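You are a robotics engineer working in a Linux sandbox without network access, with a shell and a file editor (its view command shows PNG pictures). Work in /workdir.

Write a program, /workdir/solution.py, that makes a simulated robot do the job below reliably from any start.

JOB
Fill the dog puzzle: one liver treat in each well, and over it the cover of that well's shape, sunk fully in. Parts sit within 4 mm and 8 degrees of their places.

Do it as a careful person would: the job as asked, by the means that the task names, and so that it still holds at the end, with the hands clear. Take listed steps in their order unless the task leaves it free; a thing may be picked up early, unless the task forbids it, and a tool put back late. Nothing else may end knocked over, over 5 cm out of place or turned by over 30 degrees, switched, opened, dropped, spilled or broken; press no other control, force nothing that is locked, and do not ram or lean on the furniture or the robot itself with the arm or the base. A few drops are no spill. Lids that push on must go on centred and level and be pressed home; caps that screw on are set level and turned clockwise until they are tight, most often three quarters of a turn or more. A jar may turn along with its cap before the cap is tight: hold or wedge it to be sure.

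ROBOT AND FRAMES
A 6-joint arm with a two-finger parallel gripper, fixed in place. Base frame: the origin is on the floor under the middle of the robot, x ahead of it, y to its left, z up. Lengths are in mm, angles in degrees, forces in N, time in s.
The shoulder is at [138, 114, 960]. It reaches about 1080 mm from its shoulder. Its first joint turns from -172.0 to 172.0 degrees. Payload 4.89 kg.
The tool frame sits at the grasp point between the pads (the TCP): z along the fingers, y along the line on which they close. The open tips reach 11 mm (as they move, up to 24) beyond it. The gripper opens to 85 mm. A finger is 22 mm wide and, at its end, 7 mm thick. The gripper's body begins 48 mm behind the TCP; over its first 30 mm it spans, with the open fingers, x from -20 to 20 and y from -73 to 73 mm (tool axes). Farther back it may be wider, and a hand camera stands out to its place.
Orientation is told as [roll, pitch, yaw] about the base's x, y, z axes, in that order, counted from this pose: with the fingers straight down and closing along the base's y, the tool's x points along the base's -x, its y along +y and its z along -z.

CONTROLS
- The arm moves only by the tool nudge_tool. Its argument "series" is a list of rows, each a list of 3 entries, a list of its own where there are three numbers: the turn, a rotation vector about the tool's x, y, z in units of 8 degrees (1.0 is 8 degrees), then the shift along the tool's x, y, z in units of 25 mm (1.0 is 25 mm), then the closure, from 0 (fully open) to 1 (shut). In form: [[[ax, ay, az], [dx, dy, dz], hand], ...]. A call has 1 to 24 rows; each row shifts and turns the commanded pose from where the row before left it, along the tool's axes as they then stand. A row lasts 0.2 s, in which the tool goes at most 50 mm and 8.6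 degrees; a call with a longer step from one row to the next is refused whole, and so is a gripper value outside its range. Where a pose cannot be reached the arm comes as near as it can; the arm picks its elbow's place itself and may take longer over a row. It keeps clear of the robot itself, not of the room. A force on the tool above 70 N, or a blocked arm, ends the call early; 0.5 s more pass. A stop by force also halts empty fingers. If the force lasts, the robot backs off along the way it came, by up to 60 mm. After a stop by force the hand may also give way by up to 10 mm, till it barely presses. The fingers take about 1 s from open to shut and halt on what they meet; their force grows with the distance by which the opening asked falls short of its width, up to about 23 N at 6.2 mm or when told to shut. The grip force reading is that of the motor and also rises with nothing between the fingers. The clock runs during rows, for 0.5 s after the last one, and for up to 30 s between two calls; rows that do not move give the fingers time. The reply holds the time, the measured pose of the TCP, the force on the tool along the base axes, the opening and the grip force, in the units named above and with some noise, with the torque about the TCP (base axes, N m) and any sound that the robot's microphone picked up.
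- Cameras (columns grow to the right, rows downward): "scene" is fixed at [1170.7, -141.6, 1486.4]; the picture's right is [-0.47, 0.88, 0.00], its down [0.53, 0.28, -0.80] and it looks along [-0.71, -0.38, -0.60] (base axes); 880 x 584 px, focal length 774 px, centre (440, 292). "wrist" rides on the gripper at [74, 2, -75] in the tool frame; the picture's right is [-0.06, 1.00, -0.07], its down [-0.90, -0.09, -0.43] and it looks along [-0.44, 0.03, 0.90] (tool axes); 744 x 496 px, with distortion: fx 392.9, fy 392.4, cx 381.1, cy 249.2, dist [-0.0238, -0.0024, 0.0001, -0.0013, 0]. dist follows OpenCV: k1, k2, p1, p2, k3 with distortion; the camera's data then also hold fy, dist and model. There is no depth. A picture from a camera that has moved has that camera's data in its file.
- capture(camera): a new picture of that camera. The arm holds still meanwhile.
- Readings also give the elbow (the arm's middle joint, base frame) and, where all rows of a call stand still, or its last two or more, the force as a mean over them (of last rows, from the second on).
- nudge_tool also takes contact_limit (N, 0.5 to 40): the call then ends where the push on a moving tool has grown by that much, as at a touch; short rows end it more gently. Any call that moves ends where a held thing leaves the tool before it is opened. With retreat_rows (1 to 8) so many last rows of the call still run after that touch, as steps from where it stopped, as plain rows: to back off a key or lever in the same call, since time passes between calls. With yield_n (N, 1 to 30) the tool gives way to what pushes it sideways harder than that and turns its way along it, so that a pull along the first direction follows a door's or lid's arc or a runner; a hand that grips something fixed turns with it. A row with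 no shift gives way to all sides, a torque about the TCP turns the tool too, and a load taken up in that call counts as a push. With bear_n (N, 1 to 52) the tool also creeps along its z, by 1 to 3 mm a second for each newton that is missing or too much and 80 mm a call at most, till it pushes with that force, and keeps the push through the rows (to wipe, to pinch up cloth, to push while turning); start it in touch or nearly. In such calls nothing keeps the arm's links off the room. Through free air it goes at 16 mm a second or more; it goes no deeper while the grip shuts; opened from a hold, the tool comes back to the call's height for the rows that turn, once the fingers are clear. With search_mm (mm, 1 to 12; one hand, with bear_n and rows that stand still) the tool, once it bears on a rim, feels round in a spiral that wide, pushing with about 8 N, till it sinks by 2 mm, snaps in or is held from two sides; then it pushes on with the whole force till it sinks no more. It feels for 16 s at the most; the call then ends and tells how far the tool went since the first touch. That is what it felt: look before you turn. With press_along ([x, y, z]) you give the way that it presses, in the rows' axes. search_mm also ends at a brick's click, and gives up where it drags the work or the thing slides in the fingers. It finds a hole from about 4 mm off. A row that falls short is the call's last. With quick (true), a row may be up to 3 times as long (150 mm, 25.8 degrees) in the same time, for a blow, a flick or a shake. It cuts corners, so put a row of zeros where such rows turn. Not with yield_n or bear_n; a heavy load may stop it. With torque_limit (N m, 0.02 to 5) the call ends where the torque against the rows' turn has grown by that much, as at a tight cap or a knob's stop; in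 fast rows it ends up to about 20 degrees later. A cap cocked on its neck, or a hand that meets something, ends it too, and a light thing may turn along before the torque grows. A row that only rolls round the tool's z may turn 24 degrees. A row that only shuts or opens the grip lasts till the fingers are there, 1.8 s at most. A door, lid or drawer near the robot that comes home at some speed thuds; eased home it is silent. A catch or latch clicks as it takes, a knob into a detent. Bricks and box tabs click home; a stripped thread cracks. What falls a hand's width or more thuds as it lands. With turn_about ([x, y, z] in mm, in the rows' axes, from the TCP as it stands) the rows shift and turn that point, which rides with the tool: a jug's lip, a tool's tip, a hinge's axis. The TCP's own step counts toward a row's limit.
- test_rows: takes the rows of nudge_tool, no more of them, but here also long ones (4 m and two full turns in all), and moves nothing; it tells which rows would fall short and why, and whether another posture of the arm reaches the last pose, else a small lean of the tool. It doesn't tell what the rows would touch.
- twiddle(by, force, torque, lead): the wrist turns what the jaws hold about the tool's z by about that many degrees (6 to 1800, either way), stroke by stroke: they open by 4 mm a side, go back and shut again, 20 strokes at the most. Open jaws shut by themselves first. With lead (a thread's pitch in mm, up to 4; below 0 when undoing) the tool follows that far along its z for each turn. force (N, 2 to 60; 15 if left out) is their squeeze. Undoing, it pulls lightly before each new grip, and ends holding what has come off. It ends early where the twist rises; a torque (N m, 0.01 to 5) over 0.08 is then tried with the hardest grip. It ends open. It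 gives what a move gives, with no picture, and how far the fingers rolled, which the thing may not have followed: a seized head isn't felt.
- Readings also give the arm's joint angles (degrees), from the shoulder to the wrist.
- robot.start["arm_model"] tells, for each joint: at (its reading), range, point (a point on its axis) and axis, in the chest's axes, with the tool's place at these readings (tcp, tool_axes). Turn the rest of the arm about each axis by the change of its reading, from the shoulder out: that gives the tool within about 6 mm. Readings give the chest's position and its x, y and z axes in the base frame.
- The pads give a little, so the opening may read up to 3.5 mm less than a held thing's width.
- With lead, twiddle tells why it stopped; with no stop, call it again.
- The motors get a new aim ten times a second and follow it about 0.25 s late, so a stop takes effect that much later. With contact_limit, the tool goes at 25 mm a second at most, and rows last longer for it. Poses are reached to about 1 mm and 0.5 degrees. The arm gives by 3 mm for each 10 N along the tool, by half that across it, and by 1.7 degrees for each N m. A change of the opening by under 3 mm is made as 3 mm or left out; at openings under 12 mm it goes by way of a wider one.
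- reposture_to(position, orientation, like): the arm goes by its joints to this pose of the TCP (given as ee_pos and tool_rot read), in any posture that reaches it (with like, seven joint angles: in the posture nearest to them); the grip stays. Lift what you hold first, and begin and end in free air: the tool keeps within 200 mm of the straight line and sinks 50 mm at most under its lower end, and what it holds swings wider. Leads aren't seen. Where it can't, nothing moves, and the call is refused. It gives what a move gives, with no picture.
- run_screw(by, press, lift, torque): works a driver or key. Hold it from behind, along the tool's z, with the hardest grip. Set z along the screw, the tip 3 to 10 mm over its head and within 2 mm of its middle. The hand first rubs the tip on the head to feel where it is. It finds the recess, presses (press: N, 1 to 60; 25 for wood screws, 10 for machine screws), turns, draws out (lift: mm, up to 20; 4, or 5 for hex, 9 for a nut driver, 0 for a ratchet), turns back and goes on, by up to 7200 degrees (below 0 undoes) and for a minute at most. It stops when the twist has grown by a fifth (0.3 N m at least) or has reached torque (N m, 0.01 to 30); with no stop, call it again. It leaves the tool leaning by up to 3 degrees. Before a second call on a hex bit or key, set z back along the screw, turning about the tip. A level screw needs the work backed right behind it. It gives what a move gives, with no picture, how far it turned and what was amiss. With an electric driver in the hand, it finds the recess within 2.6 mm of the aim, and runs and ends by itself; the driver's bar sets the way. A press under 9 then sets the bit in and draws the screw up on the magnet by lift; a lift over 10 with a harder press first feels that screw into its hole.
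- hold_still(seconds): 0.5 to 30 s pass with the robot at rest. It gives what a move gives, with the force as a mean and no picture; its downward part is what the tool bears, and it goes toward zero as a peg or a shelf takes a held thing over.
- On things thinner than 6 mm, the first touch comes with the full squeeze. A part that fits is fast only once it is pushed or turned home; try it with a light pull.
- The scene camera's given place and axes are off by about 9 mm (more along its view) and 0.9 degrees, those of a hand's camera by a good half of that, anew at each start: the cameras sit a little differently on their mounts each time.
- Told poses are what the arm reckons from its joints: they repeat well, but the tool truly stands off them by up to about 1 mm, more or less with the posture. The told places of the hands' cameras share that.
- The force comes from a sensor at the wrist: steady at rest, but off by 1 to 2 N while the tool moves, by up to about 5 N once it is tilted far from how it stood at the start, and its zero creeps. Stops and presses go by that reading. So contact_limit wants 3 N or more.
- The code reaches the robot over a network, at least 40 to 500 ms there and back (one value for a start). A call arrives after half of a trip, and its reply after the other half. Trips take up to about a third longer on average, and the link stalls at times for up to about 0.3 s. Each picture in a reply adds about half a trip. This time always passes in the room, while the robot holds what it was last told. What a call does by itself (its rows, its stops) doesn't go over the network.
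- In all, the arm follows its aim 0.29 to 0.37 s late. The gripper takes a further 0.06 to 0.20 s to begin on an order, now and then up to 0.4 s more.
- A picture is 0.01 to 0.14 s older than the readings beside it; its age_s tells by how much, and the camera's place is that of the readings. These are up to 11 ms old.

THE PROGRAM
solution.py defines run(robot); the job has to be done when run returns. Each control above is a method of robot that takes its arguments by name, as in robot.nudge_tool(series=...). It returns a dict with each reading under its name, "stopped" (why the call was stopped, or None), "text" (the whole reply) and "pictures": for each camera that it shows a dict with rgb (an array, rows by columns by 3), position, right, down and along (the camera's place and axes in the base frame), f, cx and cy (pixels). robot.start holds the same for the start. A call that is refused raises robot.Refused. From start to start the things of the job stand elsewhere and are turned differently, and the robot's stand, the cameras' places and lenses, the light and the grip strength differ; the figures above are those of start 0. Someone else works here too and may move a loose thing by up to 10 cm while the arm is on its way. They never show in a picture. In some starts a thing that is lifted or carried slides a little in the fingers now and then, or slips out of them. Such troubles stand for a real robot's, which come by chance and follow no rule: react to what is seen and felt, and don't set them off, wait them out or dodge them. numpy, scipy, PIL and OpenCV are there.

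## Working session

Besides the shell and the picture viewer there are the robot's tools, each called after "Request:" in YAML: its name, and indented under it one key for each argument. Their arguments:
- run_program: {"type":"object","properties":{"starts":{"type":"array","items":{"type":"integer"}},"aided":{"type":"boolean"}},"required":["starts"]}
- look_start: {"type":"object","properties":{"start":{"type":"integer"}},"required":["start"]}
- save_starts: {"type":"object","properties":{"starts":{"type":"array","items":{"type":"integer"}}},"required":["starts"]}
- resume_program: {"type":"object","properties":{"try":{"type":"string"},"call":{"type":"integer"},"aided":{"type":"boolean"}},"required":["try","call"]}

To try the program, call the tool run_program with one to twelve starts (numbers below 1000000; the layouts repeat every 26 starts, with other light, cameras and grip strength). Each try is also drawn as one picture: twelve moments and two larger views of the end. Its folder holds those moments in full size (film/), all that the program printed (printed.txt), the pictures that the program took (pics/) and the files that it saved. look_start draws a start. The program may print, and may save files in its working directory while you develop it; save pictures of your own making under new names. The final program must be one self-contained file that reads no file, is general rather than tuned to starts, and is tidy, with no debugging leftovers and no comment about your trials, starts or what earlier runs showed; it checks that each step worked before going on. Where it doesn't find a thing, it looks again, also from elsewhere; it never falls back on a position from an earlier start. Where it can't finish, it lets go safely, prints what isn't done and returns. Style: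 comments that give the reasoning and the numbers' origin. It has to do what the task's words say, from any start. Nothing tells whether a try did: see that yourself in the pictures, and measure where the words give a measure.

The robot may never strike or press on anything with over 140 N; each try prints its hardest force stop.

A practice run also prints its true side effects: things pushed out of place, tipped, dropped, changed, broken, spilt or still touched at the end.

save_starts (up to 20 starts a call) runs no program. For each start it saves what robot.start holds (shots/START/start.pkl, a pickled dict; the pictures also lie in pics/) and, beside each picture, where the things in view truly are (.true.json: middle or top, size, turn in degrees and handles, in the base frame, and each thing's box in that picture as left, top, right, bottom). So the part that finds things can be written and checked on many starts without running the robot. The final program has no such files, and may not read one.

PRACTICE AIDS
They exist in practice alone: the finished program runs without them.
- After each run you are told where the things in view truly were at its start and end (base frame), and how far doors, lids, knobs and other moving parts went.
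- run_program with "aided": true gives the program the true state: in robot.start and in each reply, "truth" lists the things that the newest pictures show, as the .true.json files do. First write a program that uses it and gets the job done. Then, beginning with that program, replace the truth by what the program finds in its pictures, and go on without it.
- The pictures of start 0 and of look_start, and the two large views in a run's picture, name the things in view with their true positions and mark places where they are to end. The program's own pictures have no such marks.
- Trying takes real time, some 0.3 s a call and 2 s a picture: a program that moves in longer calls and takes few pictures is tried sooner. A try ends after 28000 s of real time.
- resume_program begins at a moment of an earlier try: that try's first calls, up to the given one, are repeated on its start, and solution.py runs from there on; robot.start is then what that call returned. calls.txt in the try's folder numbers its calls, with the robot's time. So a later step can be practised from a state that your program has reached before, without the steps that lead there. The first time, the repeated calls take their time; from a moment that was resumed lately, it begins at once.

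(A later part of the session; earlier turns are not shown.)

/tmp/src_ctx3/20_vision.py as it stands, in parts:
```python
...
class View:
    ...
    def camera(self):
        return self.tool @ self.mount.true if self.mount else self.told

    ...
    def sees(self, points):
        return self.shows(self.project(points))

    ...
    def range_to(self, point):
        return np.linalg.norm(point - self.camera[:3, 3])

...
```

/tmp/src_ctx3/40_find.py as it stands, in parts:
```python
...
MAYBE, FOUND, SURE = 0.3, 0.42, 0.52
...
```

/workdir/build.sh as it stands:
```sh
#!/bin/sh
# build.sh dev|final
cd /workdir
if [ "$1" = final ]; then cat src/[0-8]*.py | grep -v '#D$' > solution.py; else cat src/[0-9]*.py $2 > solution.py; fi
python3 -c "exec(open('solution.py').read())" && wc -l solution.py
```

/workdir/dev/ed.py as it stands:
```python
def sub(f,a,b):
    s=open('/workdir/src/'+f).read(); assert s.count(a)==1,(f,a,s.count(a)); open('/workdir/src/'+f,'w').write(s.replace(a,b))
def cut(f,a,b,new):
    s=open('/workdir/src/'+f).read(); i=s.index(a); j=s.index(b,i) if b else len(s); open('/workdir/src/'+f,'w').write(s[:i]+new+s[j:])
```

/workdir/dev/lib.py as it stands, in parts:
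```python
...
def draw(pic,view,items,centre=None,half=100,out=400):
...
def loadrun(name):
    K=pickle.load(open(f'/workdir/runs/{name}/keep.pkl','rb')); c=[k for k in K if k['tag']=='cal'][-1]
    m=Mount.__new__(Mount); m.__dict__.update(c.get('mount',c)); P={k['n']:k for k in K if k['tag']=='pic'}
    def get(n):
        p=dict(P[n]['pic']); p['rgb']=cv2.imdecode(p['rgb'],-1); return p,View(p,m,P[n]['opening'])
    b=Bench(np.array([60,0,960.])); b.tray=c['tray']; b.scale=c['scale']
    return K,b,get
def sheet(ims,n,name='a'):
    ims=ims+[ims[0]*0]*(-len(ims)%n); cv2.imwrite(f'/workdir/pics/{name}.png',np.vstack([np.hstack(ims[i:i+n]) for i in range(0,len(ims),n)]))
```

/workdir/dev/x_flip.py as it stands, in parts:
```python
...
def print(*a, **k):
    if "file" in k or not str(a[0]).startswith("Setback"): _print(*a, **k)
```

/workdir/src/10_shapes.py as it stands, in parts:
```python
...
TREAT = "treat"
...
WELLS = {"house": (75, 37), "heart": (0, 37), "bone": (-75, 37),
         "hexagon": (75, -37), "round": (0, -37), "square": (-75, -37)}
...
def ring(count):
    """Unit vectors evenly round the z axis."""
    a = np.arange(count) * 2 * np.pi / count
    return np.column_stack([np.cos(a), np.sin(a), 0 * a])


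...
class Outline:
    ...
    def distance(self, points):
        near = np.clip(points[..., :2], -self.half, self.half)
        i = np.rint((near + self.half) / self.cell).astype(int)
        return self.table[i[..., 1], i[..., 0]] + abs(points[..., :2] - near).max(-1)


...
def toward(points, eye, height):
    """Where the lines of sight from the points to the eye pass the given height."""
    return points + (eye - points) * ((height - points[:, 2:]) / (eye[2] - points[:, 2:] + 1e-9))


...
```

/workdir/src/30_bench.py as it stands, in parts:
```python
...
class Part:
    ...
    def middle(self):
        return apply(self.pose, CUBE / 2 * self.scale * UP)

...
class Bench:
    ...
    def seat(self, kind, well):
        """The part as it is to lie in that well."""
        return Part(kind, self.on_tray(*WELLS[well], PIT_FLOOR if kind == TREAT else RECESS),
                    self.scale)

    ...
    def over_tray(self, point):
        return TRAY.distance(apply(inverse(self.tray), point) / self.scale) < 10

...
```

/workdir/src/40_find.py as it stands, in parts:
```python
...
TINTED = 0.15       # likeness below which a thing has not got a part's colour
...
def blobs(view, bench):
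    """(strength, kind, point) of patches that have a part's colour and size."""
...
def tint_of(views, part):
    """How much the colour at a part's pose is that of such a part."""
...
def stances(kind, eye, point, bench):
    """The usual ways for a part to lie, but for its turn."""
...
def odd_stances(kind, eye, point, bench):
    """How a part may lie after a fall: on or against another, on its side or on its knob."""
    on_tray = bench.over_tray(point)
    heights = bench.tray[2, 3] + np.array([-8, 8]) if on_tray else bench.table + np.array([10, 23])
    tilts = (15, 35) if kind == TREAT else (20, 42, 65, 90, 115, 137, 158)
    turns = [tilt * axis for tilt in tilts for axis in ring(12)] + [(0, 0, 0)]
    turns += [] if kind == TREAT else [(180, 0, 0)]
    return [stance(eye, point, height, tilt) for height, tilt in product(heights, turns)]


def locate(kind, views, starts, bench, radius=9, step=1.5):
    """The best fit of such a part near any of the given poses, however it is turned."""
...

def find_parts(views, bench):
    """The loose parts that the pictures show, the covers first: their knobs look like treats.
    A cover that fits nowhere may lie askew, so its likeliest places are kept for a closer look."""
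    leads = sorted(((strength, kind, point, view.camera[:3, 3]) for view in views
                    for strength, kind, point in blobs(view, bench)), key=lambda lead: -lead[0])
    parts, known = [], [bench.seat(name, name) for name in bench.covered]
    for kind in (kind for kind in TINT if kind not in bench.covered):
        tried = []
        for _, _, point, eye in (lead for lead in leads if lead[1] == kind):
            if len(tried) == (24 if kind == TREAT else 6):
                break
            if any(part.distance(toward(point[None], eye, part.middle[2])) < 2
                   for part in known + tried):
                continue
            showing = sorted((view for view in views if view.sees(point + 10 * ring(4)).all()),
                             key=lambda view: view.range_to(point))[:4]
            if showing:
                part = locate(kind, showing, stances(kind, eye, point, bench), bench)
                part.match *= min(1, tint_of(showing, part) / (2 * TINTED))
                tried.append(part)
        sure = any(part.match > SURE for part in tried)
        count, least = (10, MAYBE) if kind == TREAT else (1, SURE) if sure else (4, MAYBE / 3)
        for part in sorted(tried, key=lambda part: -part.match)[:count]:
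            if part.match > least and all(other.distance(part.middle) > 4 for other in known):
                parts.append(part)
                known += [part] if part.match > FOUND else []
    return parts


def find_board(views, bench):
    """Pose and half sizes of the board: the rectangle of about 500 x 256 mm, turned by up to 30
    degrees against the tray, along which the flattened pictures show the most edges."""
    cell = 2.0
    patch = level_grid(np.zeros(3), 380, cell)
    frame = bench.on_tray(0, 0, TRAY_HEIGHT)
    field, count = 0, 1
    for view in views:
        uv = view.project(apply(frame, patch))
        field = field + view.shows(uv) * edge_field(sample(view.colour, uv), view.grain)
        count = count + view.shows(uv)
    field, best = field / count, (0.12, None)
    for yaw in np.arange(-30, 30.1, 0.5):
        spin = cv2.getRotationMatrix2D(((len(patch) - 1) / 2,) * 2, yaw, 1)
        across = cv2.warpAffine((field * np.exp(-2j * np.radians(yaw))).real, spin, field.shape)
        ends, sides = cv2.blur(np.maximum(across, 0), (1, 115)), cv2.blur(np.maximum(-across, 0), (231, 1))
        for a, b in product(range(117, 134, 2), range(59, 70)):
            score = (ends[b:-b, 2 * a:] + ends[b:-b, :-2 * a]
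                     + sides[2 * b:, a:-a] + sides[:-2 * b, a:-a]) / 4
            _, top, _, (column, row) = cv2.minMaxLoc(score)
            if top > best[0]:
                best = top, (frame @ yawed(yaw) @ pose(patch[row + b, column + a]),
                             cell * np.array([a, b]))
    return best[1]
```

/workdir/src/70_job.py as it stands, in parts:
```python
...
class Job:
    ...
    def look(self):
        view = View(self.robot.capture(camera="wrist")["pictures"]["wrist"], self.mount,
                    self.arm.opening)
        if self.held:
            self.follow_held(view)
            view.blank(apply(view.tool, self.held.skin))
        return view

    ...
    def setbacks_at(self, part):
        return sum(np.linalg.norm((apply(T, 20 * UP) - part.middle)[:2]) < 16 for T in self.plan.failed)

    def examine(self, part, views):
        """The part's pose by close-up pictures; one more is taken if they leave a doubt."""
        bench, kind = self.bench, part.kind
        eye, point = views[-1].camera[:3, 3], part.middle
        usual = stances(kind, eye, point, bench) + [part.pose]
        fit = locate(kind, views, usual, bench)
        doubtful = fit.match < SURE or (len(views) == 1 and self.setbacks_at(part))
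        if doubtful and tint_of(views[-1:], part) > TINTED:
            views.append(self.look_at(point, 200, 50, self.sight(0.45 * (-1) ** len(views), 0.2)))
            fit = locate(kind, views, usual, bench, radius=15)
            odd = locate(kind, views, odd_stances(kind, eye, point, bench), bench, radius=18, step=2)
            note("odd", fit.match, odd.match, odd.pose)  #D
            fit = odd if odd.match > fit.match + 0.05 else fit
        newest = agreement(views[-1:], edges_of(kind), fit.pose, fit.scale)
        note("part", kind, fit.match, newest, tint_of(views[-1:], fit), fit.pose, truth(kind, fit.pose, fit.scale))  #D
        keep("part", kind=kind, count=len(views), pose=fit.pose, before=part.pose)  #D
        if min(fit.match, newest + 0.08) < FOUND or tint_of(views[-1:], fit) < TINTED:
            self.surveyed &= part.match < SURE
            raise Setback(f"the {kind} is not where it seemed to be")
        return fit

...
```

```bash
cd /workdir && cat > dev/t_leads.py <<'E'
exec(open('/workdir/dev/lib.py').read())
K,b,get=loadrun(sys.argv[1]); kind=sys.argv[2]
P={k['n']:k for k in K if k['tag']=='pic'}
for k in K:
    if k['tag']=='survey' and k['n'] in map(int,sys.argv[3:]):
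        b.tray=k['tray']; b.board=k['board']; b.covered=k['covered']
        ns=range(k['n']-k['count']+1,k['n']+1); V=[get(n)[1] for n in ns]
        tr=[t for n in ns for t in P[n]['truth'] if t['name']==kind+' cover'][0]
        L=sorted([(s,n,p) for n,v in zip(ns,V) for s,kk,p in blobs(v,b) if kk==kind],key=lambda l:-l[0])
        print(k['n'],[(round(float(s),2),n,int(np.linalg.norm((p-tr['centre'])[:2]))) for s,n,p in L])
        sheet([cv2.resize(draw(*get(n),[]),(496,330)) for n in ns][:6],3)
E
python3 dev/t_leads.py 018_start8 square 13 21
```

```text
13 [(0.44, 9, 4), (0.44, 8, 3), (0.29, 12, 621), (0.28, 12, 508), (0.16, 13, 17), (0.15, 13, 500), (0.12, 11, 433), (0.11, 12, 554)]
21 [(0.44, 17, 3), (0.43, 16, 1), (0.28, 20, 508), (0.28, 20, 621), (0.16, 21, 17), (0.16, 21, 500), (0.11, 20, 630)]
```

View /workdir/pics/a.png

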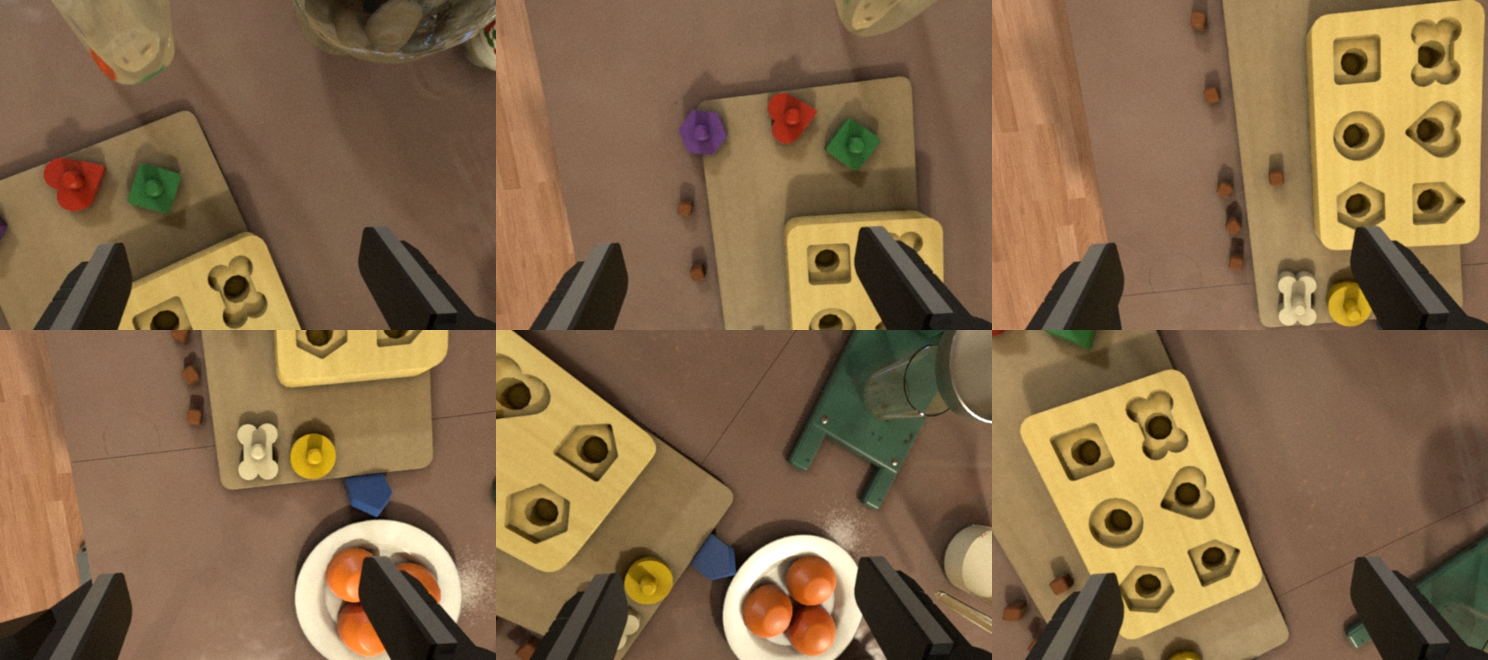

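```bash
cd /workdir && grep " p21 survey" runs/018_start8/log.txt | grep -oE "hou [0-9.]+ \[[^]]*\]"; grep -E " part heart | odd " runs/018_start8/log.txt | grep -B1 -E "heart.*TRUE \[-?[0-9]\.[0-9]+ " | cut -c1-130 | tail -8
python3 - <<'E'
exec(open('dev/ed.py').read())
cut('40_find.py','def find_parts(','def find_board(','''def candidates(kind, leads, views, bench, known):
    """Fits of such a part at its strongest leads, the best first."""
    tried = []
    for _, _, point, eye in (lead for lead in leads if lead[1] == kind):
        if len(tried) == (24 if kind == TREAT else 6):
            break
        if any(part.distance(toward(point[None], eye, part.middle[2])) < 2 for part in known + tried):
            continue
        showing = sorted((view for view in views if view.sees(point + 10 * ring(4)).all()),
                         key=lambda view: view.range_to(point))[:4]
        if showing:
            part = locate(kind, showing, stances(kind, eye, point, bench), bench)
            part.match *= min(1, tint_of(showing, part) / (2 * TINTED))
            tried.append(part)
    return sorted(tried, key=lambda part: -part.match)


def find_parts(views, bench):
    """The loose parts that the pictures show, the covers first: their knobs look like treats.
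    A cover that fits nowhere may lie askew, so its likeliest places are kept for a closer look."""
    leads = sorted(((strength, kind, point, view.camera[:3, 3]) for view in views
                    for strength, kind, point in blobs(view, bench)), key=lambda lead: -lead[0])
    parts, known = [], [bench.seat(name, name) for name in bench.covered]
    for kinds, count, least in ((set(WELLS) - bench.covered, 4, MAYBE / 3), ([TREAT], 10, MAYBE)):
        fits = [part for kind in kinds for part in candidates(kind, leads, views, bench, known)]
        for part in sorted(fits, key=lambda part: -part.match):
            same = [other for other in parts if other.kind == part.kind]
            if len(same) == count or (same and part.kind != TREAT and same[0].match > SURE):
                continue
            if part.match > least and all(other.distance(part.middle) > 4 for other in known):
                parts.append(part)
                known += [part] if part.match > FOUND else []
    return parts


''')
sub('40_find.py','''    """Fits of such a part at its strongest leads, the best first."""''','''    """Fits of such a part at its strongest leads, apart from those on known things."""''')
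sub('40_find.py','''    return sorted(tried, key=lambda part: -part.match)
''','''    return tried
''')
E
```

```text
hou 0.43 [-464.90 84.90 -11.60]
hou 0.32 [-7.60 -0.30 -9.10]
hou 0.31 [150.00 169.90 2.00]
hou 0.24 [21.20 162.60 -4.90]
1513 c564 p215 odd 0.45 0.20 <616.1 -599.4 790.7 y36.5 t64.5>
1513 c564 p215 part heart 0.45 0.41 0.95 <617.3 -596.2 798.8 y-130.2 t89.0> TRUE [-0.20 0.30 -0.10] dy-1 t90
1536 c568 p217 odd 0.46 0.20 <616.0 -599.2 790.9 y36.2 t64.9>
1536 c568 p217 part heart 0.46 0.39 0.95 <617.3 -596.1 798.8 y-130.2 t89.0> TRUE [-0.20 0.20 -0.00] dy-1 t90
1572 c572 p219 odd 0.46 0.20 <616.0 -599.3 790.9 y36.4 t64.8>
1572 c572 p219 part heart 0.46 0.40 0.94 <617.2 -596.1 798.6 y-130.2 t89.0> TRUE [-0.20 0.20 0.20] dy-1 t90
1660 c601 p229 odd 0.18 0.26 <615.7 -597.4 798.6 y49.2 t88.9>
1660 c601 p229 part heart 0.26 0.17 0.95 <615.7 -597.4 798.6 y49.2 t88.9> TRUE [-0.60 -1.00 3.10] dy180 t90
```

```bash
cd /workdir && python3 - <<'E'
exec(open('dev/ed.py').read())
sub('70_job.py','''        doubtful = fit.match < SURE or (len(views) == 1 and self.setbacks_at(part))
''','''        doubtful = (fit.match < (SURE if len(views) < 3 else FOUND)
                    or (len(views) == 1 and self.setbacks_at(part)))
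''')
sub('40_find.py','''    on_tray = bench.over_tray(point)
    heights = bench.tray[2, 3] + np.array([-8, 8]) if on_tray else bench.table + np.array([10, 23])
''','''    raised = np.array([0, 13]) + (-2 if kind == TREAT else 3)
    heights = raised + (bench.tray[2, 3] - 6 if bench.over_tray(point) else bench.board_top)
''')
E
grep -E " (FALL|SETBACK|park|grip|STOP|out|refind) " runs/018_start9/log.txt | sed 's/^ *[0-9]* c[0-9]* //; s/SETBACK/!/' | cut -c1-62 | uniq -f1 -c | awk '{$1=$1};1' | head -40
```

```text
1 p15 grip 12.00 15.07 <414.9 -688.3 820.5 y95.3 t42.1> [-69.47
1 p15 FALL house <430.6 -590.1 888.5 y180.0 t80.0> 122.00
1 p15 ! let fall 0.00
1 p26 grip -0.00 15.07 <335.2 -627.6 809.2 y-178.5 t44.2> [-63.4
1 p33 ! the heart is not where it seemed to be 23.60
1 p41 grip 12.00 15.07 <887.1 -522.8 808.0 y155.7 t42.8> [-43.51
1 p41 FALL heart <674.4 -491.3 889.0 y40.0 t70.0> 112.00
1 p41 ! let fall 0.00
1 p49 grip 14.40 15.07 <831.2 -432.2 816.5 y-104.2 t6.3> [-37.94
1 p54 grip 12.00 15.07 <426.7 -408.8 808.1 y74.2 t42.4> [-47.62
1 p54 FALL bone <431.8 -461.3 879.3 y20.0 t50.0> 92.00
1 p54 ! let fall 0.00
1 p63 grip -0.00 15.07 <439.3 -394.6 807.3 y149.4 t0.1> [-60.30
1 p68 grip 12.00 15.07 <729.7 -414.3 808.0 y109.4 t42.9> [-34.25
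1 p68 ! the fingers missed the hexagon 22.80
1 p76 grip 12.00 15.07 <789.8 -401.3 807.8 y126.1 t42.7> [-34.11
1 p76 FALL hexagon <674.3 -491.4 888.9 y40.0 t70.0> 112.00
1 p76 ! let fall 0.00
5 p82 ! no hexagon was found 84.80
1 p140 grip 12.00 15.07 <838.4 -700.0 819.8 y137.2 t42.8> [-50.5
1 p140 FALL round <796.8 -651.2 873.3 y-100.0 t60.0> 102.00
1 p140 ! let fall 0.00
1 p148 grip 21.00 15.07 <775.7 -744.7 809.5 y-69.1 t42.2> [-50.6
1 p155 grip 12.00 15.07 <433.9 -569.7 820.1 y159.2 t42.4> [-80.5
1 p155 FALL square <674.8 -593.6 875.9 y-120.0 t60.0> 102.00
1 p155 ! let fall 0.00
1 p163 grip -0.00 15.07 <631.1 -645.5 854.7 y-134.4 t0.4> [-57.3
7 p180 ! no hexagon was found 85.20
```

```bash
cd /workdir && ./build.sh dev
```

```text
1803 solution.py
```

Request:
run_program:
  starts: [26,27,31,36,37,38]
  aided: true

```text
start 26: the program ran to its end; ended at 620 s after 327 calls; force stops 0; side effects: none; picture: runs/019_start26/film.png
truly, at the start (base frame, mm): dog puzzle middle [459.0, -620.0, 791.0], turned -176.0 degrees; liver treat middle [733.0, -516.0, 770.0], turned 49.0 degrees; liver treat middle [402.0, -485.0, 782.0], turned -93.0 degrees; liver treat middle [659.0, -642.0, 782.0], turned -118.0 degrees; liver treat middle [506.0, -432.0, 770.0], turned -144.0 degrees; liver treat middle [210.0, -562.0, 770.0], turned -70.0 degrees; liver treat middle [381.0, -510.0, 782.0], turned -36.0 degrees; bone cover middle [279.0, -395.0, 777.0], turned 47.0 degrees; heart cover middle [643.0, -405.0, 777.0], turned 94.0 degrees; house cover middle [462.0, -753.0, 777.0], turned -176.0 degrees; square cover middle [695.0, -730.0, 785.0], turned 96.0 degrees; round cover middle [247.0, -631.0, 790.0], turned -27.0 degrees; hexagon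 cover middle [727.0, -447.0, 777.0], turned 24.0 degrees; treat board middle [467.0, -585.0, 767.0], turned 180.0 degrees; orange half middle [121.0, -619.0, 787.0], turned -108.0 degrees; orange half middle [59.0, -599.0, 787.0], turned -108.0 degrees
truly, at the end (base frame, mm): dog puzzle middle [459.0, -620.0, 791.0], turned -176.0 degrees; bone cover middle [542.0, -655.0, 816.0], turned 3.0 degrees; heart cover middle [461.0, -658.0, 816.0], turned -176.0 degrees; house cover middle [381.0, -669.0, 816.0], turned -176.0 degrees; square cover middle [536.0, -576.0, 816.0], turned 93.0 degrees; round cover middle [456.0, -580.0, 816.0], turned -18.0 degrees; hexagon cover middle [376.0, -586.0, 816.0], turned 4.0 degrees; treat board middle [467.0, -585.0, 767.0], turned 180.0 degrees; orange half middle [121.0, -619.0, 787.0], turned -108.0 degrees; orange half middle [59.0, -599.0, 787.0], turned -108.0 degrees; fruit plate middle [85.0, -627.0, 771.0], turned -108.0 degrees
truly, parts that move: wire bail turns from 0 (shut) to 115 (open) degrees: 0 at the start, 0 to 0 on the way, 0 at the end
Setback: the round is not where it seemed to be.
Setback: the puzzle is not where it was.
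Setback: the puzzle is not where it was.
Setback: the puzzle is not where it was.
Setback: the well can't be reached with this grip.
Done: each well holds a treat and is closed by its cover.

start 27: the program ran to its end; ended at 455 s after 255 calls; force stops 0; side effects: none; picture: runs/019_start27/film.png
truly, at the start (base frame, mm): dog puzzle middle [665.0, -589.0, 789.0], turned -171.0 degrees; liver treat middle [836.0, -469.0, 781.0], turned 139.0 degrees; liver treat middle [578.0, -430.0, 769.0], turned -175.0 degrees; liver treat middle [647.0, -480.0, 781.0], turned -179.0 degrees; liver treat middle [403.0, -643.0, 781.0], turned 124.0 degrees; liver treat middle [554.0, -456.0, 781.0], turned 16.0 degrees; liver treat middle [697.0, -422.0, 769.0], turned -9.0 degrees; bone cover middle [401.0, -418.0, 776.0], turned -44.0 degrees; heart cover middle [922.0, -429.0, 776.0], turned 110.0 degrees; house cover middle [462.0, -738.0, 782.0], turned -179.0 degrees; square cover middle [432.0, -556.0, 788.0], turned 116.0 degrees; round cover middle [878.0, -682.0, 788.0], turned -88.0 degrees; hexagon cover middle [763.0, -393.0, 776.0], turned -56.0 degrees
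truly, at the end (base frame, mm): dog puzzle middle [665.0, -590.0, 789.0], turned -171.0 degrees; bone cover middle [745.0, -614.0, 813.0], turned 9.0 degrees; heart cover middle [670.0, -623.0, 813.0], turned -172.0 degrees; house cover middle [598.0, -641.0, 813.0], turned -171.0 degrees; square cover middle [733.0, -541.0, 813.0], turned 99.0 degrees; round cover middle [660.0, -553.0, 813.0], turned -97.0 degrees; hexagon cover middle [585.0, -565.0, 813.0], turned -51.0 degrees
truly, parts that move: wire bail turns from 0 (shut) to 115 (open) degrees: 0 at the start, 0 to 0 on the way, 0 at the end
Done: each well holds a treat and is closed by its cover.

start 31: the program ran to its end; ended at 569 s after 299 calls; force stops 0; side effects: none; picture: runs/019_start31/film.png
truly, at the start (base frame, mm): dog puzzle middle [328.0, -823.0, 786.0], turned 167.0 degrees; liver treat middle [462.0, -691.0, 766.0], turned 101.0 degrees; liver treat middle [346.0, -671.0, 766.0], turned 7.0 degrees; liver treat middle [387.0, -722.0, 778.0], turned -111.0 degrees; liver treat middle [234.0, -686.0, 778.0], turned 134.0 degrees; liver treat middle [205.0, -741.0, 778.0], turned -138.0 degrees; liver treat middle [256.0, -635.0, 766.0], turned -59.0 degrees; bone cover middle [137.0, -661.0, 785.0], turned -21.0 degrees; heart cover middle [88.0, -750.0, 785.0], turned -102.0 degrees; house cover middle [75.0, -898.0, 780.0], turned -53.0 degrees; square cover middle [527.0, -940.0, 785.0], turned -28.0 degrees; round cover middle [566.0, -787.0, 785.0], turned 71.0 degrees; hexagon cover middle [594.0, -697.0, 772.0], turned 91.0 degrees; orange half middle [-59.0, -712.0, 784.0], turned -147.0 degrees; orange half middle [-23.0, -767.0, 784.0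], turned -146.0 degrees; fruit plate middle [-56.0, -750.0, 768.0], turned -147.0 degrees
truly, at the end (base frame, mm): dog puzzle middle [328.0, -823.0, 786.0], turned 167.0 degrees; bone cover middle [388.0, -873.0, 808.0], turned -13.0 degrees; heart cover middle [321.0, -855.0, 808.0], turned 167.0 degrees; house cover middle [251.0, -843.0, 808.0], turned 167.0 degrees; square cover middle [405.0, -806.0, 808.0], turned -13.0 degrees; round cover middle [336.0, -788.0, 808.0], turned 53.0 degrees; hexagon cover middle [268.0, -773.0, 808.0], turned 46.0 degrees; orange half middle [-59.0, -712.0, 784.0], turned -147.0 degrees; orange half middle [-23.0, -767.0, 784.0], turned -146.0 degrees; fruit plate middle [-56.0, -750.0, 768.0], turned -147.0 degrees; orange half middle [-88.0, -771.0, 784.0], turned -147.0 degrees; cup of rice middle [-278.0, -801.0, 784.0], turned -86.0 degrees
truly, parts that move: wire bail turns from 0 (shut) to 115 (open) degrees: 0 at the start, 0 to 0 on the way, 0 at the end
Setback: stopped in row 6: the held thing left the tool.
Setback: the well can't be reached with this grip.
Setback: the fingers missed the hexagon.
Done: each well holds a treat and is closed by its cover.

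start 36: the program ran to its end; ended at 1067 s after 476 calls; force stops 0; side effects: none; picture: runs/019_start36/film.png
truly, at the start (base frame, mm): dog puzzle middle [589.0, -512.0, 779.0], turned 177.0 degrees; liver treat middle [847.0, -333.0, 759.0], turned 133.0 degrees; liver treat middle [630.0, -380.0, 771.0], turned 180.0 degrees; liver treat middle [611.0, -408.0, 771.0], turned 79.0 degrees; liver treat middle [558.0, -387.0, 771.0], turned -2.0 degrees; liver treat middle [508.0, -357.0, 759.0], turned 169.0 degrees; liver treat middle [477.0, -406.0, 771.0], turned -106.0 degrees; bone cover middle [383.0, -445.0, 777.0], turned 170.0 degrees; heart cover middle [826.0, -457.0, 777.0], turned 103.0 degrees; house cover middle [416.0, -606.0, 777.0], turned -176.0 degrees; square cover middle [866.0, -564.0, 772.0], turned 146.0 degrees; round cover middle [431.0, -511.0, 777.0], turned -98.0 degrees; hexagon cover middle [710.0, -313.0, 772.0], turned 91.0 degrees; treat board middle [599.0, -492.0, 757.0], turned -166.0 degrees
truly, at the end (base frame, mm): dog puzzle middle [590.0, -513.0, 779.0], turned 177.0 degrees; liver treat middle [588.0, -547.0, 775.0], turned -3.0 degrees; bone cover middle [659.0, -551.0, 801.0], turned 178.0 degrees; heart cover middle [753.0, -376.0, 777.0], turned 59.0 degrees; house cover middle [517.0, -549.0, 801.0], turned 178.0 degrees; square cover middle [663.0, -481.0, 801.0], turned 178.0 degrees; round cover middle [591.0, -478.0, 801.0], turned -77.0 degrees; hexagon cover middle [520.0, -475.0, 801.0], turned 57.0 degrees; treat board middle [599.0, -492.0, 757.0], turned -166.0 degrees
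truly, parts that move: wire bail turns from 0 (shut) to 115 (open) degrees: 0 at the start, 0 to 0 on the way, 0 at the end; citrus press lever turns from -6 (shut) to 100 (open) degrees: 100 at the start, 100 to 100 on the way, 100 at the end
Setback: the well can't be reached with this grip.
Setback: the cover caught on the rim.
Setback: stopped in row 14: the held thing left the tool.
Setback: stopped in row 3: the held thing left the tool.
Setback: the well can't be reached with this grip.
Setback: the well can't be reached with this grip.
Setback: the heart could not be got at.
Setback: the well can't be reached with this grip.
Setback: the well can't be reached with this grip.
Setback: stopped in row 23: the held thing left the tool.
Setback: the heart is not where it seemed to be.
Setback: the heart is not where it seemed to be.
Setback: the heart is not where it seemed to be.
Setback: the heart is not where it seemed to be.
Setback: the well can't be reached with this grip.
Not done: the cover of the heart well.

start 37: the program ran to its end; ended at 566 s after 298 calls; force stops 0; side effects: none; picture: runs/019_start37/film.png
truly, at the start (base frame, mm): dog puzzle middle [447.0, -610.0, 790.0], turned 163.0 degrees; liver treat middle [561.0, -485.0, 782.0], turned -170.0 degrees; liver treat middle [721.0, -689.0, 770.0], turned 132.0 degrees; liver treat middle [185.0, -594.0, 770.0], turned -103.0 degrees; liver treat middle [467.0, -502.0, 782.0], turned -134.0 degrees; liver treat middle [324.0, -468.0, 782.0], turned -41.0 degrees; liver treat middle [506.0, -450.0, 770.0], turned 63.0 degrees; bone cover middle [241.0, -425.0, 776.0], turned 7.0 degrees; heart cover middle [639.0, -432.0, 776.0], turned 101.0 degrees; house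 cover middle [347.0, -764.0, 776.0], turned -153.0 degrees; square cover middle [649.0, -659.0, 788.0], turned -100.0 degrees; round cover middle [244.0, -564.0, 788.0], turned 22.0 degrees; hexagon cover middle [663.0, -585.0, 788.0], turned 66.0 degrees; treat board middle [452.0, -595.0, 768.0], turned 178.0 degrees; orange half middle [75.0, -634.0, 790.0], turned -91.0 degrees
truly, at the end (base frame, mm): dog puzzle middle [447.0, -610.0, 790.0], turned 163.0 degrees; bone cover middle [503.0, -664.0, 812.0], turned -17.0 degrees; heart cover middle [437.0, -641.0, 812.0], turned 162.0 degrees; house cover middle [369.0, -625.0, 812.0], turned 163.0 degrees; square cover middle [524.0, -598.0, 812.0], turned -107.0 degrees; round cover middle [457.0, -576.0, 812.0], turned 36.0 degrees; hexagon cover middle [391.0, -556.0, 812.0], turned 43.0 degrees; treat board middle [452.0, -595.0, 768.0], turned 178.0 degrees; orange half middle [75.0, -634.0, 790.0], turned -91.0 degrees
truly, parts that move: wire bail turns from 0 (shut) to 115 (open) degrees: 0 at the start, 0 to 0 on the way, 0 at the end; citrus press lever turns from -6 (shut) to 100 (open) degrees: 100 at the start, 100 to 100 on the way, 100 at the end
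Setback: the treat is not where it seemed to be.
Setback: the square is not where it seemed to be.
Setback: the square is not where it seemed to be.
Done: each well holds a treat and is closed by its cover.

start 38: the program ran to its end; ended at 500 s after 253 calls; force stops 0; side effects: none; picture: runs/019_start38/film.png
truly, at the start (base frame, mm): dog puzzle middle [465.0, -685.0, 796.0], turned 173.0 degrees; liver treat middle [732.0, -553.0, 776.0], turned -150.0 degrees; liver treat middle [477.0, -520.0, 776.0], turned -174.0 degrees; liver treat middle [479.0, -587.0, 788.0], turned 96.0 degrees; liver treat middle [433.0, -572.0, 788.0], turned -177.0 degrees; liver treat middle [417.0, -513.0, 776.0], turned -106.0 degrees; liver treat middle [338.0, -513.0, 776.0], turned -55.0 degrees; bone cover middle [243.0, -502.0, 790.0], turned -107.0 degrees; heart cover middle [738.0, -678.0, 782.0], turned -154.0 degrees; house cover middle [322.0, -824.0, 782.0], turned -68.0 degrees; square cover middle [698.0, -792.0, 795.0], turned 95.0 degrees; round cover middle [277.0, -626.0, 795.0], turned 86.0 degrees; hexagon cover middle [663.0, -522.0, 782.0], turned -150.0 degrees; treat board middle [461.0, -664.0, 774.0], turned 174.0 degrees
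truly, at the end (base frame, mm): dog puzzle middle [465.0, -685.0, 796.0], turned 173.0 degrees; bone cover middle [533.0, -728.0, 819.0], turned -7.0 degrees; heart cover middle [462.0, -718.0, 819.0], turned 173.0 degrees; house cover middle [389.0, -714.0, 819.0], turned 174.0 degrees; square cover middle [542.0, -658.0, 819.0], turned 83.0 degrees; round cover middle [470.0, -649.0, 819.0], turned 99.0 degrees; hexagon cover middle [399.0, -640.0, 819.0], turned 173.0 degrees; treat board middle [461.0, -664.0, 774.0], turned 174.0 degrees
truly, parts that move: wire bail turns from 0 (shut) to 115 (open) degrees: 0 at the start, 0 to 0 on the way, 0 at the end
Done: each well holds a treat and is closed by its cover.
```

```bash
cd /workdir; n=$(grep -n " part heart" runs/019_start36/log.txt | head -1 | cut -d: -f1); tail -n +$n runs/019_start36/log.txt | grep -vE " (survey|track|pit|at|open|check) " | sed 's/^ *[0-9]* //; s/SETBACK/!/; s/\(\.[0-9]\)0\([] ]\)/\1\2/g' | cut -c1-135 | head -75
```

```text
c180 p63 part heart 0.66 0.66 0.99 <824.3 -457.9 763.9 y102.8 t0.5> TRUE [-0.0 0.4 -1.2] dy0 t0
c182 p64 part heart 0.67 0.71 0.97 <824.3 -457.7 763.7 y102.7 t0.6> TRUE [0.0 0.2 -1.0] dy0 t0
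c182 p64 grip 14.4 15.24 <821.8 -457.1 803.8 y172.9 t18.4> [-42.44 58.2 58.68 132.32 79.78 -33.84] 0.00
c184 p64 shut -0.34 28.1 [-1.1 -0.2 0.6]
c185 p64 deliver heart 123.82 <587.4 -550.1 827.0 y-112.2 t18.0>
c185 p64 ! the well can't be reached with this grip 14.90
c185 p64 park <767.4 -422.8 803.0 y180.0 t18.0>
c191 p65 part heart 0.7 0.7 0.97 <770.1 -423.4 763.7 y109.8 t0.8> TRUE [0.4 0.7 -1.0] dy-1 t0
c193 p66 part heart 0.68 0.68 0.96 <770.3 -423.4 763.3 y109.8 t0.7> TRUE [0.2 0.6 -0.6] dy-1 t0
c193 p66 grip 3.0 15.24 <770.4 -423.5 802.2 y139.8 t5.3> [-40.11 59.59 48.68 103.0 90.0 0.12] 0.00
c195 p66 shut -0.34 27.8 [-0.3 -0.2 1.0]
c196 p66 deliver heart 3.04 <588.9 -547.7 825.8 y-152.2 t6.0>
c198 p67 held 0.74 [-0.91 0.15 0.34] [0.0 0.54 -0.09] TRUE [-0.5 0.1 -0.5] dy-1 t1 0.72 14.90
c200 p68 held 0.67 [-0.21 0.02 0.41] [0.03 0.27 -0.07] TRUE [-0.1 0.2 -0.2] dy-1 t1 0.95 14.90
c201 p68 sink <-0.4 0.5 6.9 y0.1 t0.3> [-0.8 0.1 0.9]
c202 p68 pressed {} <-0.3 0.3 6.5 y0.1 t0.4> [-1.1 1.1 4.3]
c202 p68 deliver heart 4.71 <587.8 -549.1 826.4 y-152.4 t5.2>
c205 p69 held 0.74 [-0.08 -0.03 0.2] [0.1 0.52 -0.35] TRUE [-0.7 -0.4 0.4] dy-1 t1 0.35 14.90
c207 p70 held 0.56 [1.65 -0.08 0.57] [-0.01 -0.37 -1.78] TRUE [0.9 1.2 -3.9] dy0 t0 0.17 14.90
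c208 p70 sink <0.1 0.1 10.7 y0.2 t0.1> [-0.8 -0.2 1.3]
c209 p70 pressed {} <0.1 0.1 10.6 y0.1 t0.2> [-1.4 1.0 4.7]
c210 p70 STOP stopped in row 8: it sank and bears again, or is held from two sides; the commanded pose is now the measured one [587.6 -
c210 p70 pressed {'search_mm': 3} <1.6 -0.6 4.1 y0.2 t0.1> [-0.5 0.0 1.6]
c210 p70 ! the cover caught on the rim 14.90
c211 p70 park <760.9 -422.6 803.4 y-140.0 t6.0>
c213 p70 STOP stopped in row 14: the held thing left the tool; the commanded pose is now the measured one [761.1 -423.1 816.1] 0.00
c213 p70 ! stopped in row 14: the held thing left the tool 0.00
c214 p70 STOP stopped in row 3: the held thing left the tool; the commanded pose is now the measured one [761.2 -423.0 841.6] 0.00
c214 p70 ! stopped in row 3: the held thing left the tool 0.00
c233 p78 odd 0.69 0.82 <761.3 -422.9 775.2 y10.1 t0.8>
c233 p78 part heart 0.82 0.81 0.97 <761.3 -422.9 775.2 y10.1 t0.8> TRUE [-0.1 0.3 16.1] dy180 t0
c235 p79 part heart 0.79 0.76 0.97 <761.4 -422.9 775.3 y10.0 t0.2> TRUE [-0.1 0.1 16.0] dy180 t0
c235 p79 grip 136.0 51.73 <762.8 -430.7 781.5 y110.0 t0.2> [-40.87 57.29 57.84 115.3 89.9 29.09] 33.81
c238 p79 shut -0.23 27.6 [-0.6 -0.3 4.7]
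c239 p79 deliver heart inf None
c239 p79 ! the well can't be reached with this grip 51.50
c239 p79 park <758.6 -408.6 786.5 y-80.0 t45.0>
c263 p87 odd 0.7 0.85 <764.3 -432.8 774.9 y-172.2 t0.9>
c263 p87 part heart 0.85 0.8 0.97 <764.3 -432.8 774.9 y-172.2 t0.9> TRUE [-0.4 0.8 16.4] dy179 t0
c265 p88 part heart 0.83 0.8 0.96 <764.4 -432.8 774.9 y-172.2 t0.9> TRUE [-0.5 0.8 16.3] dy179 t0
c267 p89 part heart 0.81 0.76 0.97 <764.4 -432.8 774.9 y-172.2 t1.2> TRUE [-0.4 0.8 16.4] dy179 t0
c267 p89 grip 136.0 50.06 <756.2 -436.6 781.7 y32.9 t1.2> [-41.1 57.26 57.75 114.76 91.22 106.05] 39.16
c270 p89 shut -0.16 27.7 [-0.2 -0.8 3.6]
c271 p89 deliver heart inf None
c271 p89 ! the well can't be reached with this grip 49.90
c271 p89 park <744.0 -422.4 786.7 y-0.0 t42.0>
c294 p97 odd 0.7 0.83 <770.5 -427.0 775.3 y150.1 t1.3>
c294 p97 part heart 0.83 0.75 0.95 <770.5 -427.0 775.3 y150.1 t1.3> TRUE [-0.6 0.9 16.0] dy180 t0
c296 p98 part bone 0.71 0.71 0.92 <384.1 -446.5 763.3 y170.0 t0.1> TRUE [-1.1 0.5 -0.6] dy0 t0
c298 p99 part bone 0.63 0.58 0.9 <384.0 -446.3 763.2 y170.0 t0.3> TRUE [-1.0 0.3 -0.5] dy-0 t0
c298 p99 grip -0.0 15.24 <384.1 -446.4 801.1 y-160.0 t0.3> [-68.03 25.61 114.26 139.58 90.07 -88.05] 0.00
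c300 p99 shut -0.04 28.0 [-0.2 -0.2 0.8]
c301 p99 deliver bone 5.68 <659.8 -552.6 824.3 y-152.6 t0.1>
c303 p100 held 0.46 [-0.57 0.22 -0.04] [-0.06 0.2 -0.45] TRUE [-0.9 -0.6 0.6] dy-0 t0 0.34 15.20
c305 p101 held 0.42 [0.02 -0.06 -0.04] [0.07 -0.31 0.19] TRUE [-1.1 -0.0 0.6] dy-1 t0 0.05 15.20
c306 p101 sink <0.1 -0.7 0.2 y0.2 t0.1> [-0.3 0.2 1.0]
c311 p103 part hexagon 0.63 0.63 1.0 <712.1 -317.7 759.0 y31.2 t17.4> TRUE [-1.2 0.5 -0.6] dy-0 t18
c313 p104 part hexagon 0.59 0.58 1.0 <712.0 -317.6 759.0 y31.4 t18.0> TRUE [-1.1 0.3 -0.5] dy-0 t18
c313 p104 grip -0.0 15.24 <709.5 -306.2 795.0 y-129.1 t18.0> [-31.65 41.81 92.48 147.03 102.8 -85.35] 0.00
c315 p104 shut -0.04 27.6 [0.3 -0.3 0.7]
c316 p104 deliver hexagon 0.17 <520.0 -475.7 824.3 y-162.2 t0.1>
c318 p105 held 0.66 [-0.65 0.13 -0.03] [-0.03 0.02 0.06] TRUE [-0.8 -0.1 -0.3] dy-1 t1 0.11 15.20
c320 p106 held 0.6 [-0.01 -0.01 -0.02] [-0.06 -0.35 -0.23] TRUE [-0.5 -0.2 -0.8] dy-1 t1 0.37 15.20
c321 p106 sink <0.1 0.2 0.5 y-179.7 t0.1> [-0.1 -0.4 0.8]
c326 p108 part round 0.76 0.76 1.0 <431.7 -511.9 763.1 y-0.1 t0.2> TRUE [-0.7 1.0 -0.3] dy0 t0
c328 p109 part round 0.69 0.64 0.99 <431.8 -511.8 763.1 y8.6 t0.8> TRUE [-0.6 0.9 -0.4] dy0 t0
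c328 p109 grip 3.0 15.24 <432.0 -511.9 802.0 y-171.4 t5.3> [-64.27 34.47 97.94 130.66 94.96 -72.82] 0.00
c330 p109 shut -0.04 27.4 [0.2 -0.2 0.6]
c331 p109 deliver round 1.9 <592.7 -477.5 825.6 y-152.2 t6.0>
c333 p110 held 0.71 [-0.06 0.11 0.53] [0.03 0.58 0.29] TRUE [-1.1 0.4 0.3] dy0 t1 0.34 15.20
c335 p111 held 0.63 [0.07 0.01 0.05] [0.03 -0.01 0.28] TRUE [-0.7 0.3 -0.4] dy0 t1 0.65 15.20
c336 p111 sink <-0.0 -0.2 5.0 y-150.0 t0.1> [0.2 0.3 0.2]
c337 p111 pressed {} <-0.4 -0.5 4.5 y-150.0 t0.3> [1.2 2.9 6.2]
c337 p111 deliver round 1.64 <592.3 -478.0 826.2 y-151.7 t5.5>
c340 p112 held 0.58 [2.61 -0.08 -2.62] [0.04 8.92 -0.14] TRUE [0.5 0.3 -2.5] dy0 t9 8.7 15.20
```

```bash
cd /workdir && f() { sed 's/^ *[0-9]* c[0-9]* //; s/SETBACK/!/; s/\(\.[0-9]\)0\([] ]\)/\1\2/g; s/; the commanded pose is now the measured one//' | cut -c1-125; }; grep -E " p11[2-6] " runs/019_start36/log.txt | grep -vE " (survey|track|pit|at|open|check|part|shut) " | f; echo; grep -B6 -A1 -E "STOP.*left the tool" runs/019_start31/log.txt | f;  grep -E "deliver [a-z]* ([4-9][0-9]|[0-9]{3}|inf)|missed" -B4 runs/019_start31/log.txt | grep -vE " (at|shut|track) " | f; echo;  grep -B3 -A1 -E " refind " runs/019_start26/log.txt | grep -v survey | f; grep -E "deliver [a-z]* ([4-9][0-9]|[0-9]{3}|inf)" -B3 runs/019_start26/log.txt | f; grep -c " out " runs/019*/log.txt
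```

```text
p112 held 0.58 [2.61 -0.08 -2.62] [0.04 8.92 -0.14] TRUE [0.5 0.3 -2.5] dy0 t9 8.7 15.20
p113 held 0.53 [-0.1 0.03 0.38] [0.03 0.5 -0.2] TRUE [0.3 0.2 -1.8] dy0 t10 9.62 15.20
p113 sink <0.3 0.3 2.3 y-149.8 t0.4> [-0.7 -0.6 1.0]
p116 odd 0.48 0.48 <862.2 -561.3 759.7 y56.5 t21.9>
p116 out 40.76 <824.3 -536.1 856.2 y-33.7 t43.2>

p46 shut 5.42 0.1 [-0.1 0.7 0.7]
p46 shut -0.58 3.9 [-0.1 0.3 0.6]
p46 deliver square 0.11 <405.6 -801.4 821.3 y76.6 t0.0>
p47 held 0.95 [1.34 0.0 1.08] [-0.0 -0.26 0.0] TRUE [0.5 1.1 -0.3] dy0 t10 10.37 14.40
p47 track 0.87 <0.4 0.3 -0.0 y0.0 t0.0>
p47 pit square 0.35 TRUE [-68.2 16.5 -0.8] dy1 t0
p47 STOP stopped in row 6: the held thing left the tool [406.1 -801.6 857.6] 12.50
p47 ! stopped in row 6: the held thing left the tool 12.50
p56 part house 0.63 0.59 0.97 <73.7 -896.2 766.5 y-53.5 t16.5> TRUE [-0.7 0.3 -0.6] dy1 t17
p56 grip 28.8 14.98 <74.1 -902.8 805.9 y67.6 t20.6> [-94.79 61.42 52.89 132.06 100.58 16.83] 1.64
p56 deliver house inf None
--
p76 part hexagon 0.7 0.71 1.0 <594.1 -696.5 760.1 y30.7 t0.7> TRUE [0.1 -0.5 -2.2] dy0 t0
p76 grip 9.6 14.98 <592.4 -697.2 799.6 y-149.2 t12.5> [-64.89 64.39 41.38 104.93 77.51 -95.76] 6.56
p76 ! the fingers missed the hexagon 22.80

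p73 part round 0.08 0.08 0.0 <245.2 -641.7 773.7 y0.2 t6.9> TRUE [38.2 34.9 0.4] dy0 t0
p73 ! the round is not where it seemed to be 25.50
p79 track 0.38 <-1.0 1.0 0.6 y0.0 t0.0>
p81 refind 0.91 <-0.0 0.9 0.3 y0.1 t0.0>
p81 ! the puzzle is not where it was 85.30
p87 track 0.34 <-1.2 0.1 0.1 y0.0 t0.0>
p89 refind 0.91 <-0.0 -0.1 -0.2 y-0.0 t0.0>
p89 ! the puzzle is not where it was 85.30
p95 track 0.38 <-1.4 0.2 0.5 y-0.0 t0.0>
p97 refind 0.9 <0.2 0.0 -0.1 y0.0 t0.0>
p97 ! the puzzle is not where it was 85.30
p111 grip 32.5 17.13 <689.5 -725.1 808.6 y-72.3 t42.4> [-57.4 65.42 58.15 165.95 88.62 -168.82] 107.94
p111 at [0.77 -0.79 -0.54] [0.26 -0.04 -0.28]
p111 shut -0.33 39.7 [0.9 -0.1 1.0]
p111 deliver square 69.46 <552.6 -567.6 834.8 y-156.0 t65.0>
runs/019_start26/log.txt:1
runs/019_start27/log.txt:0
runs/019_start31/log.txt:0
runs/019_start36/log.txt:3
runs/019_start37/log.txt:1
runs/019_start38/log.txt:0
```

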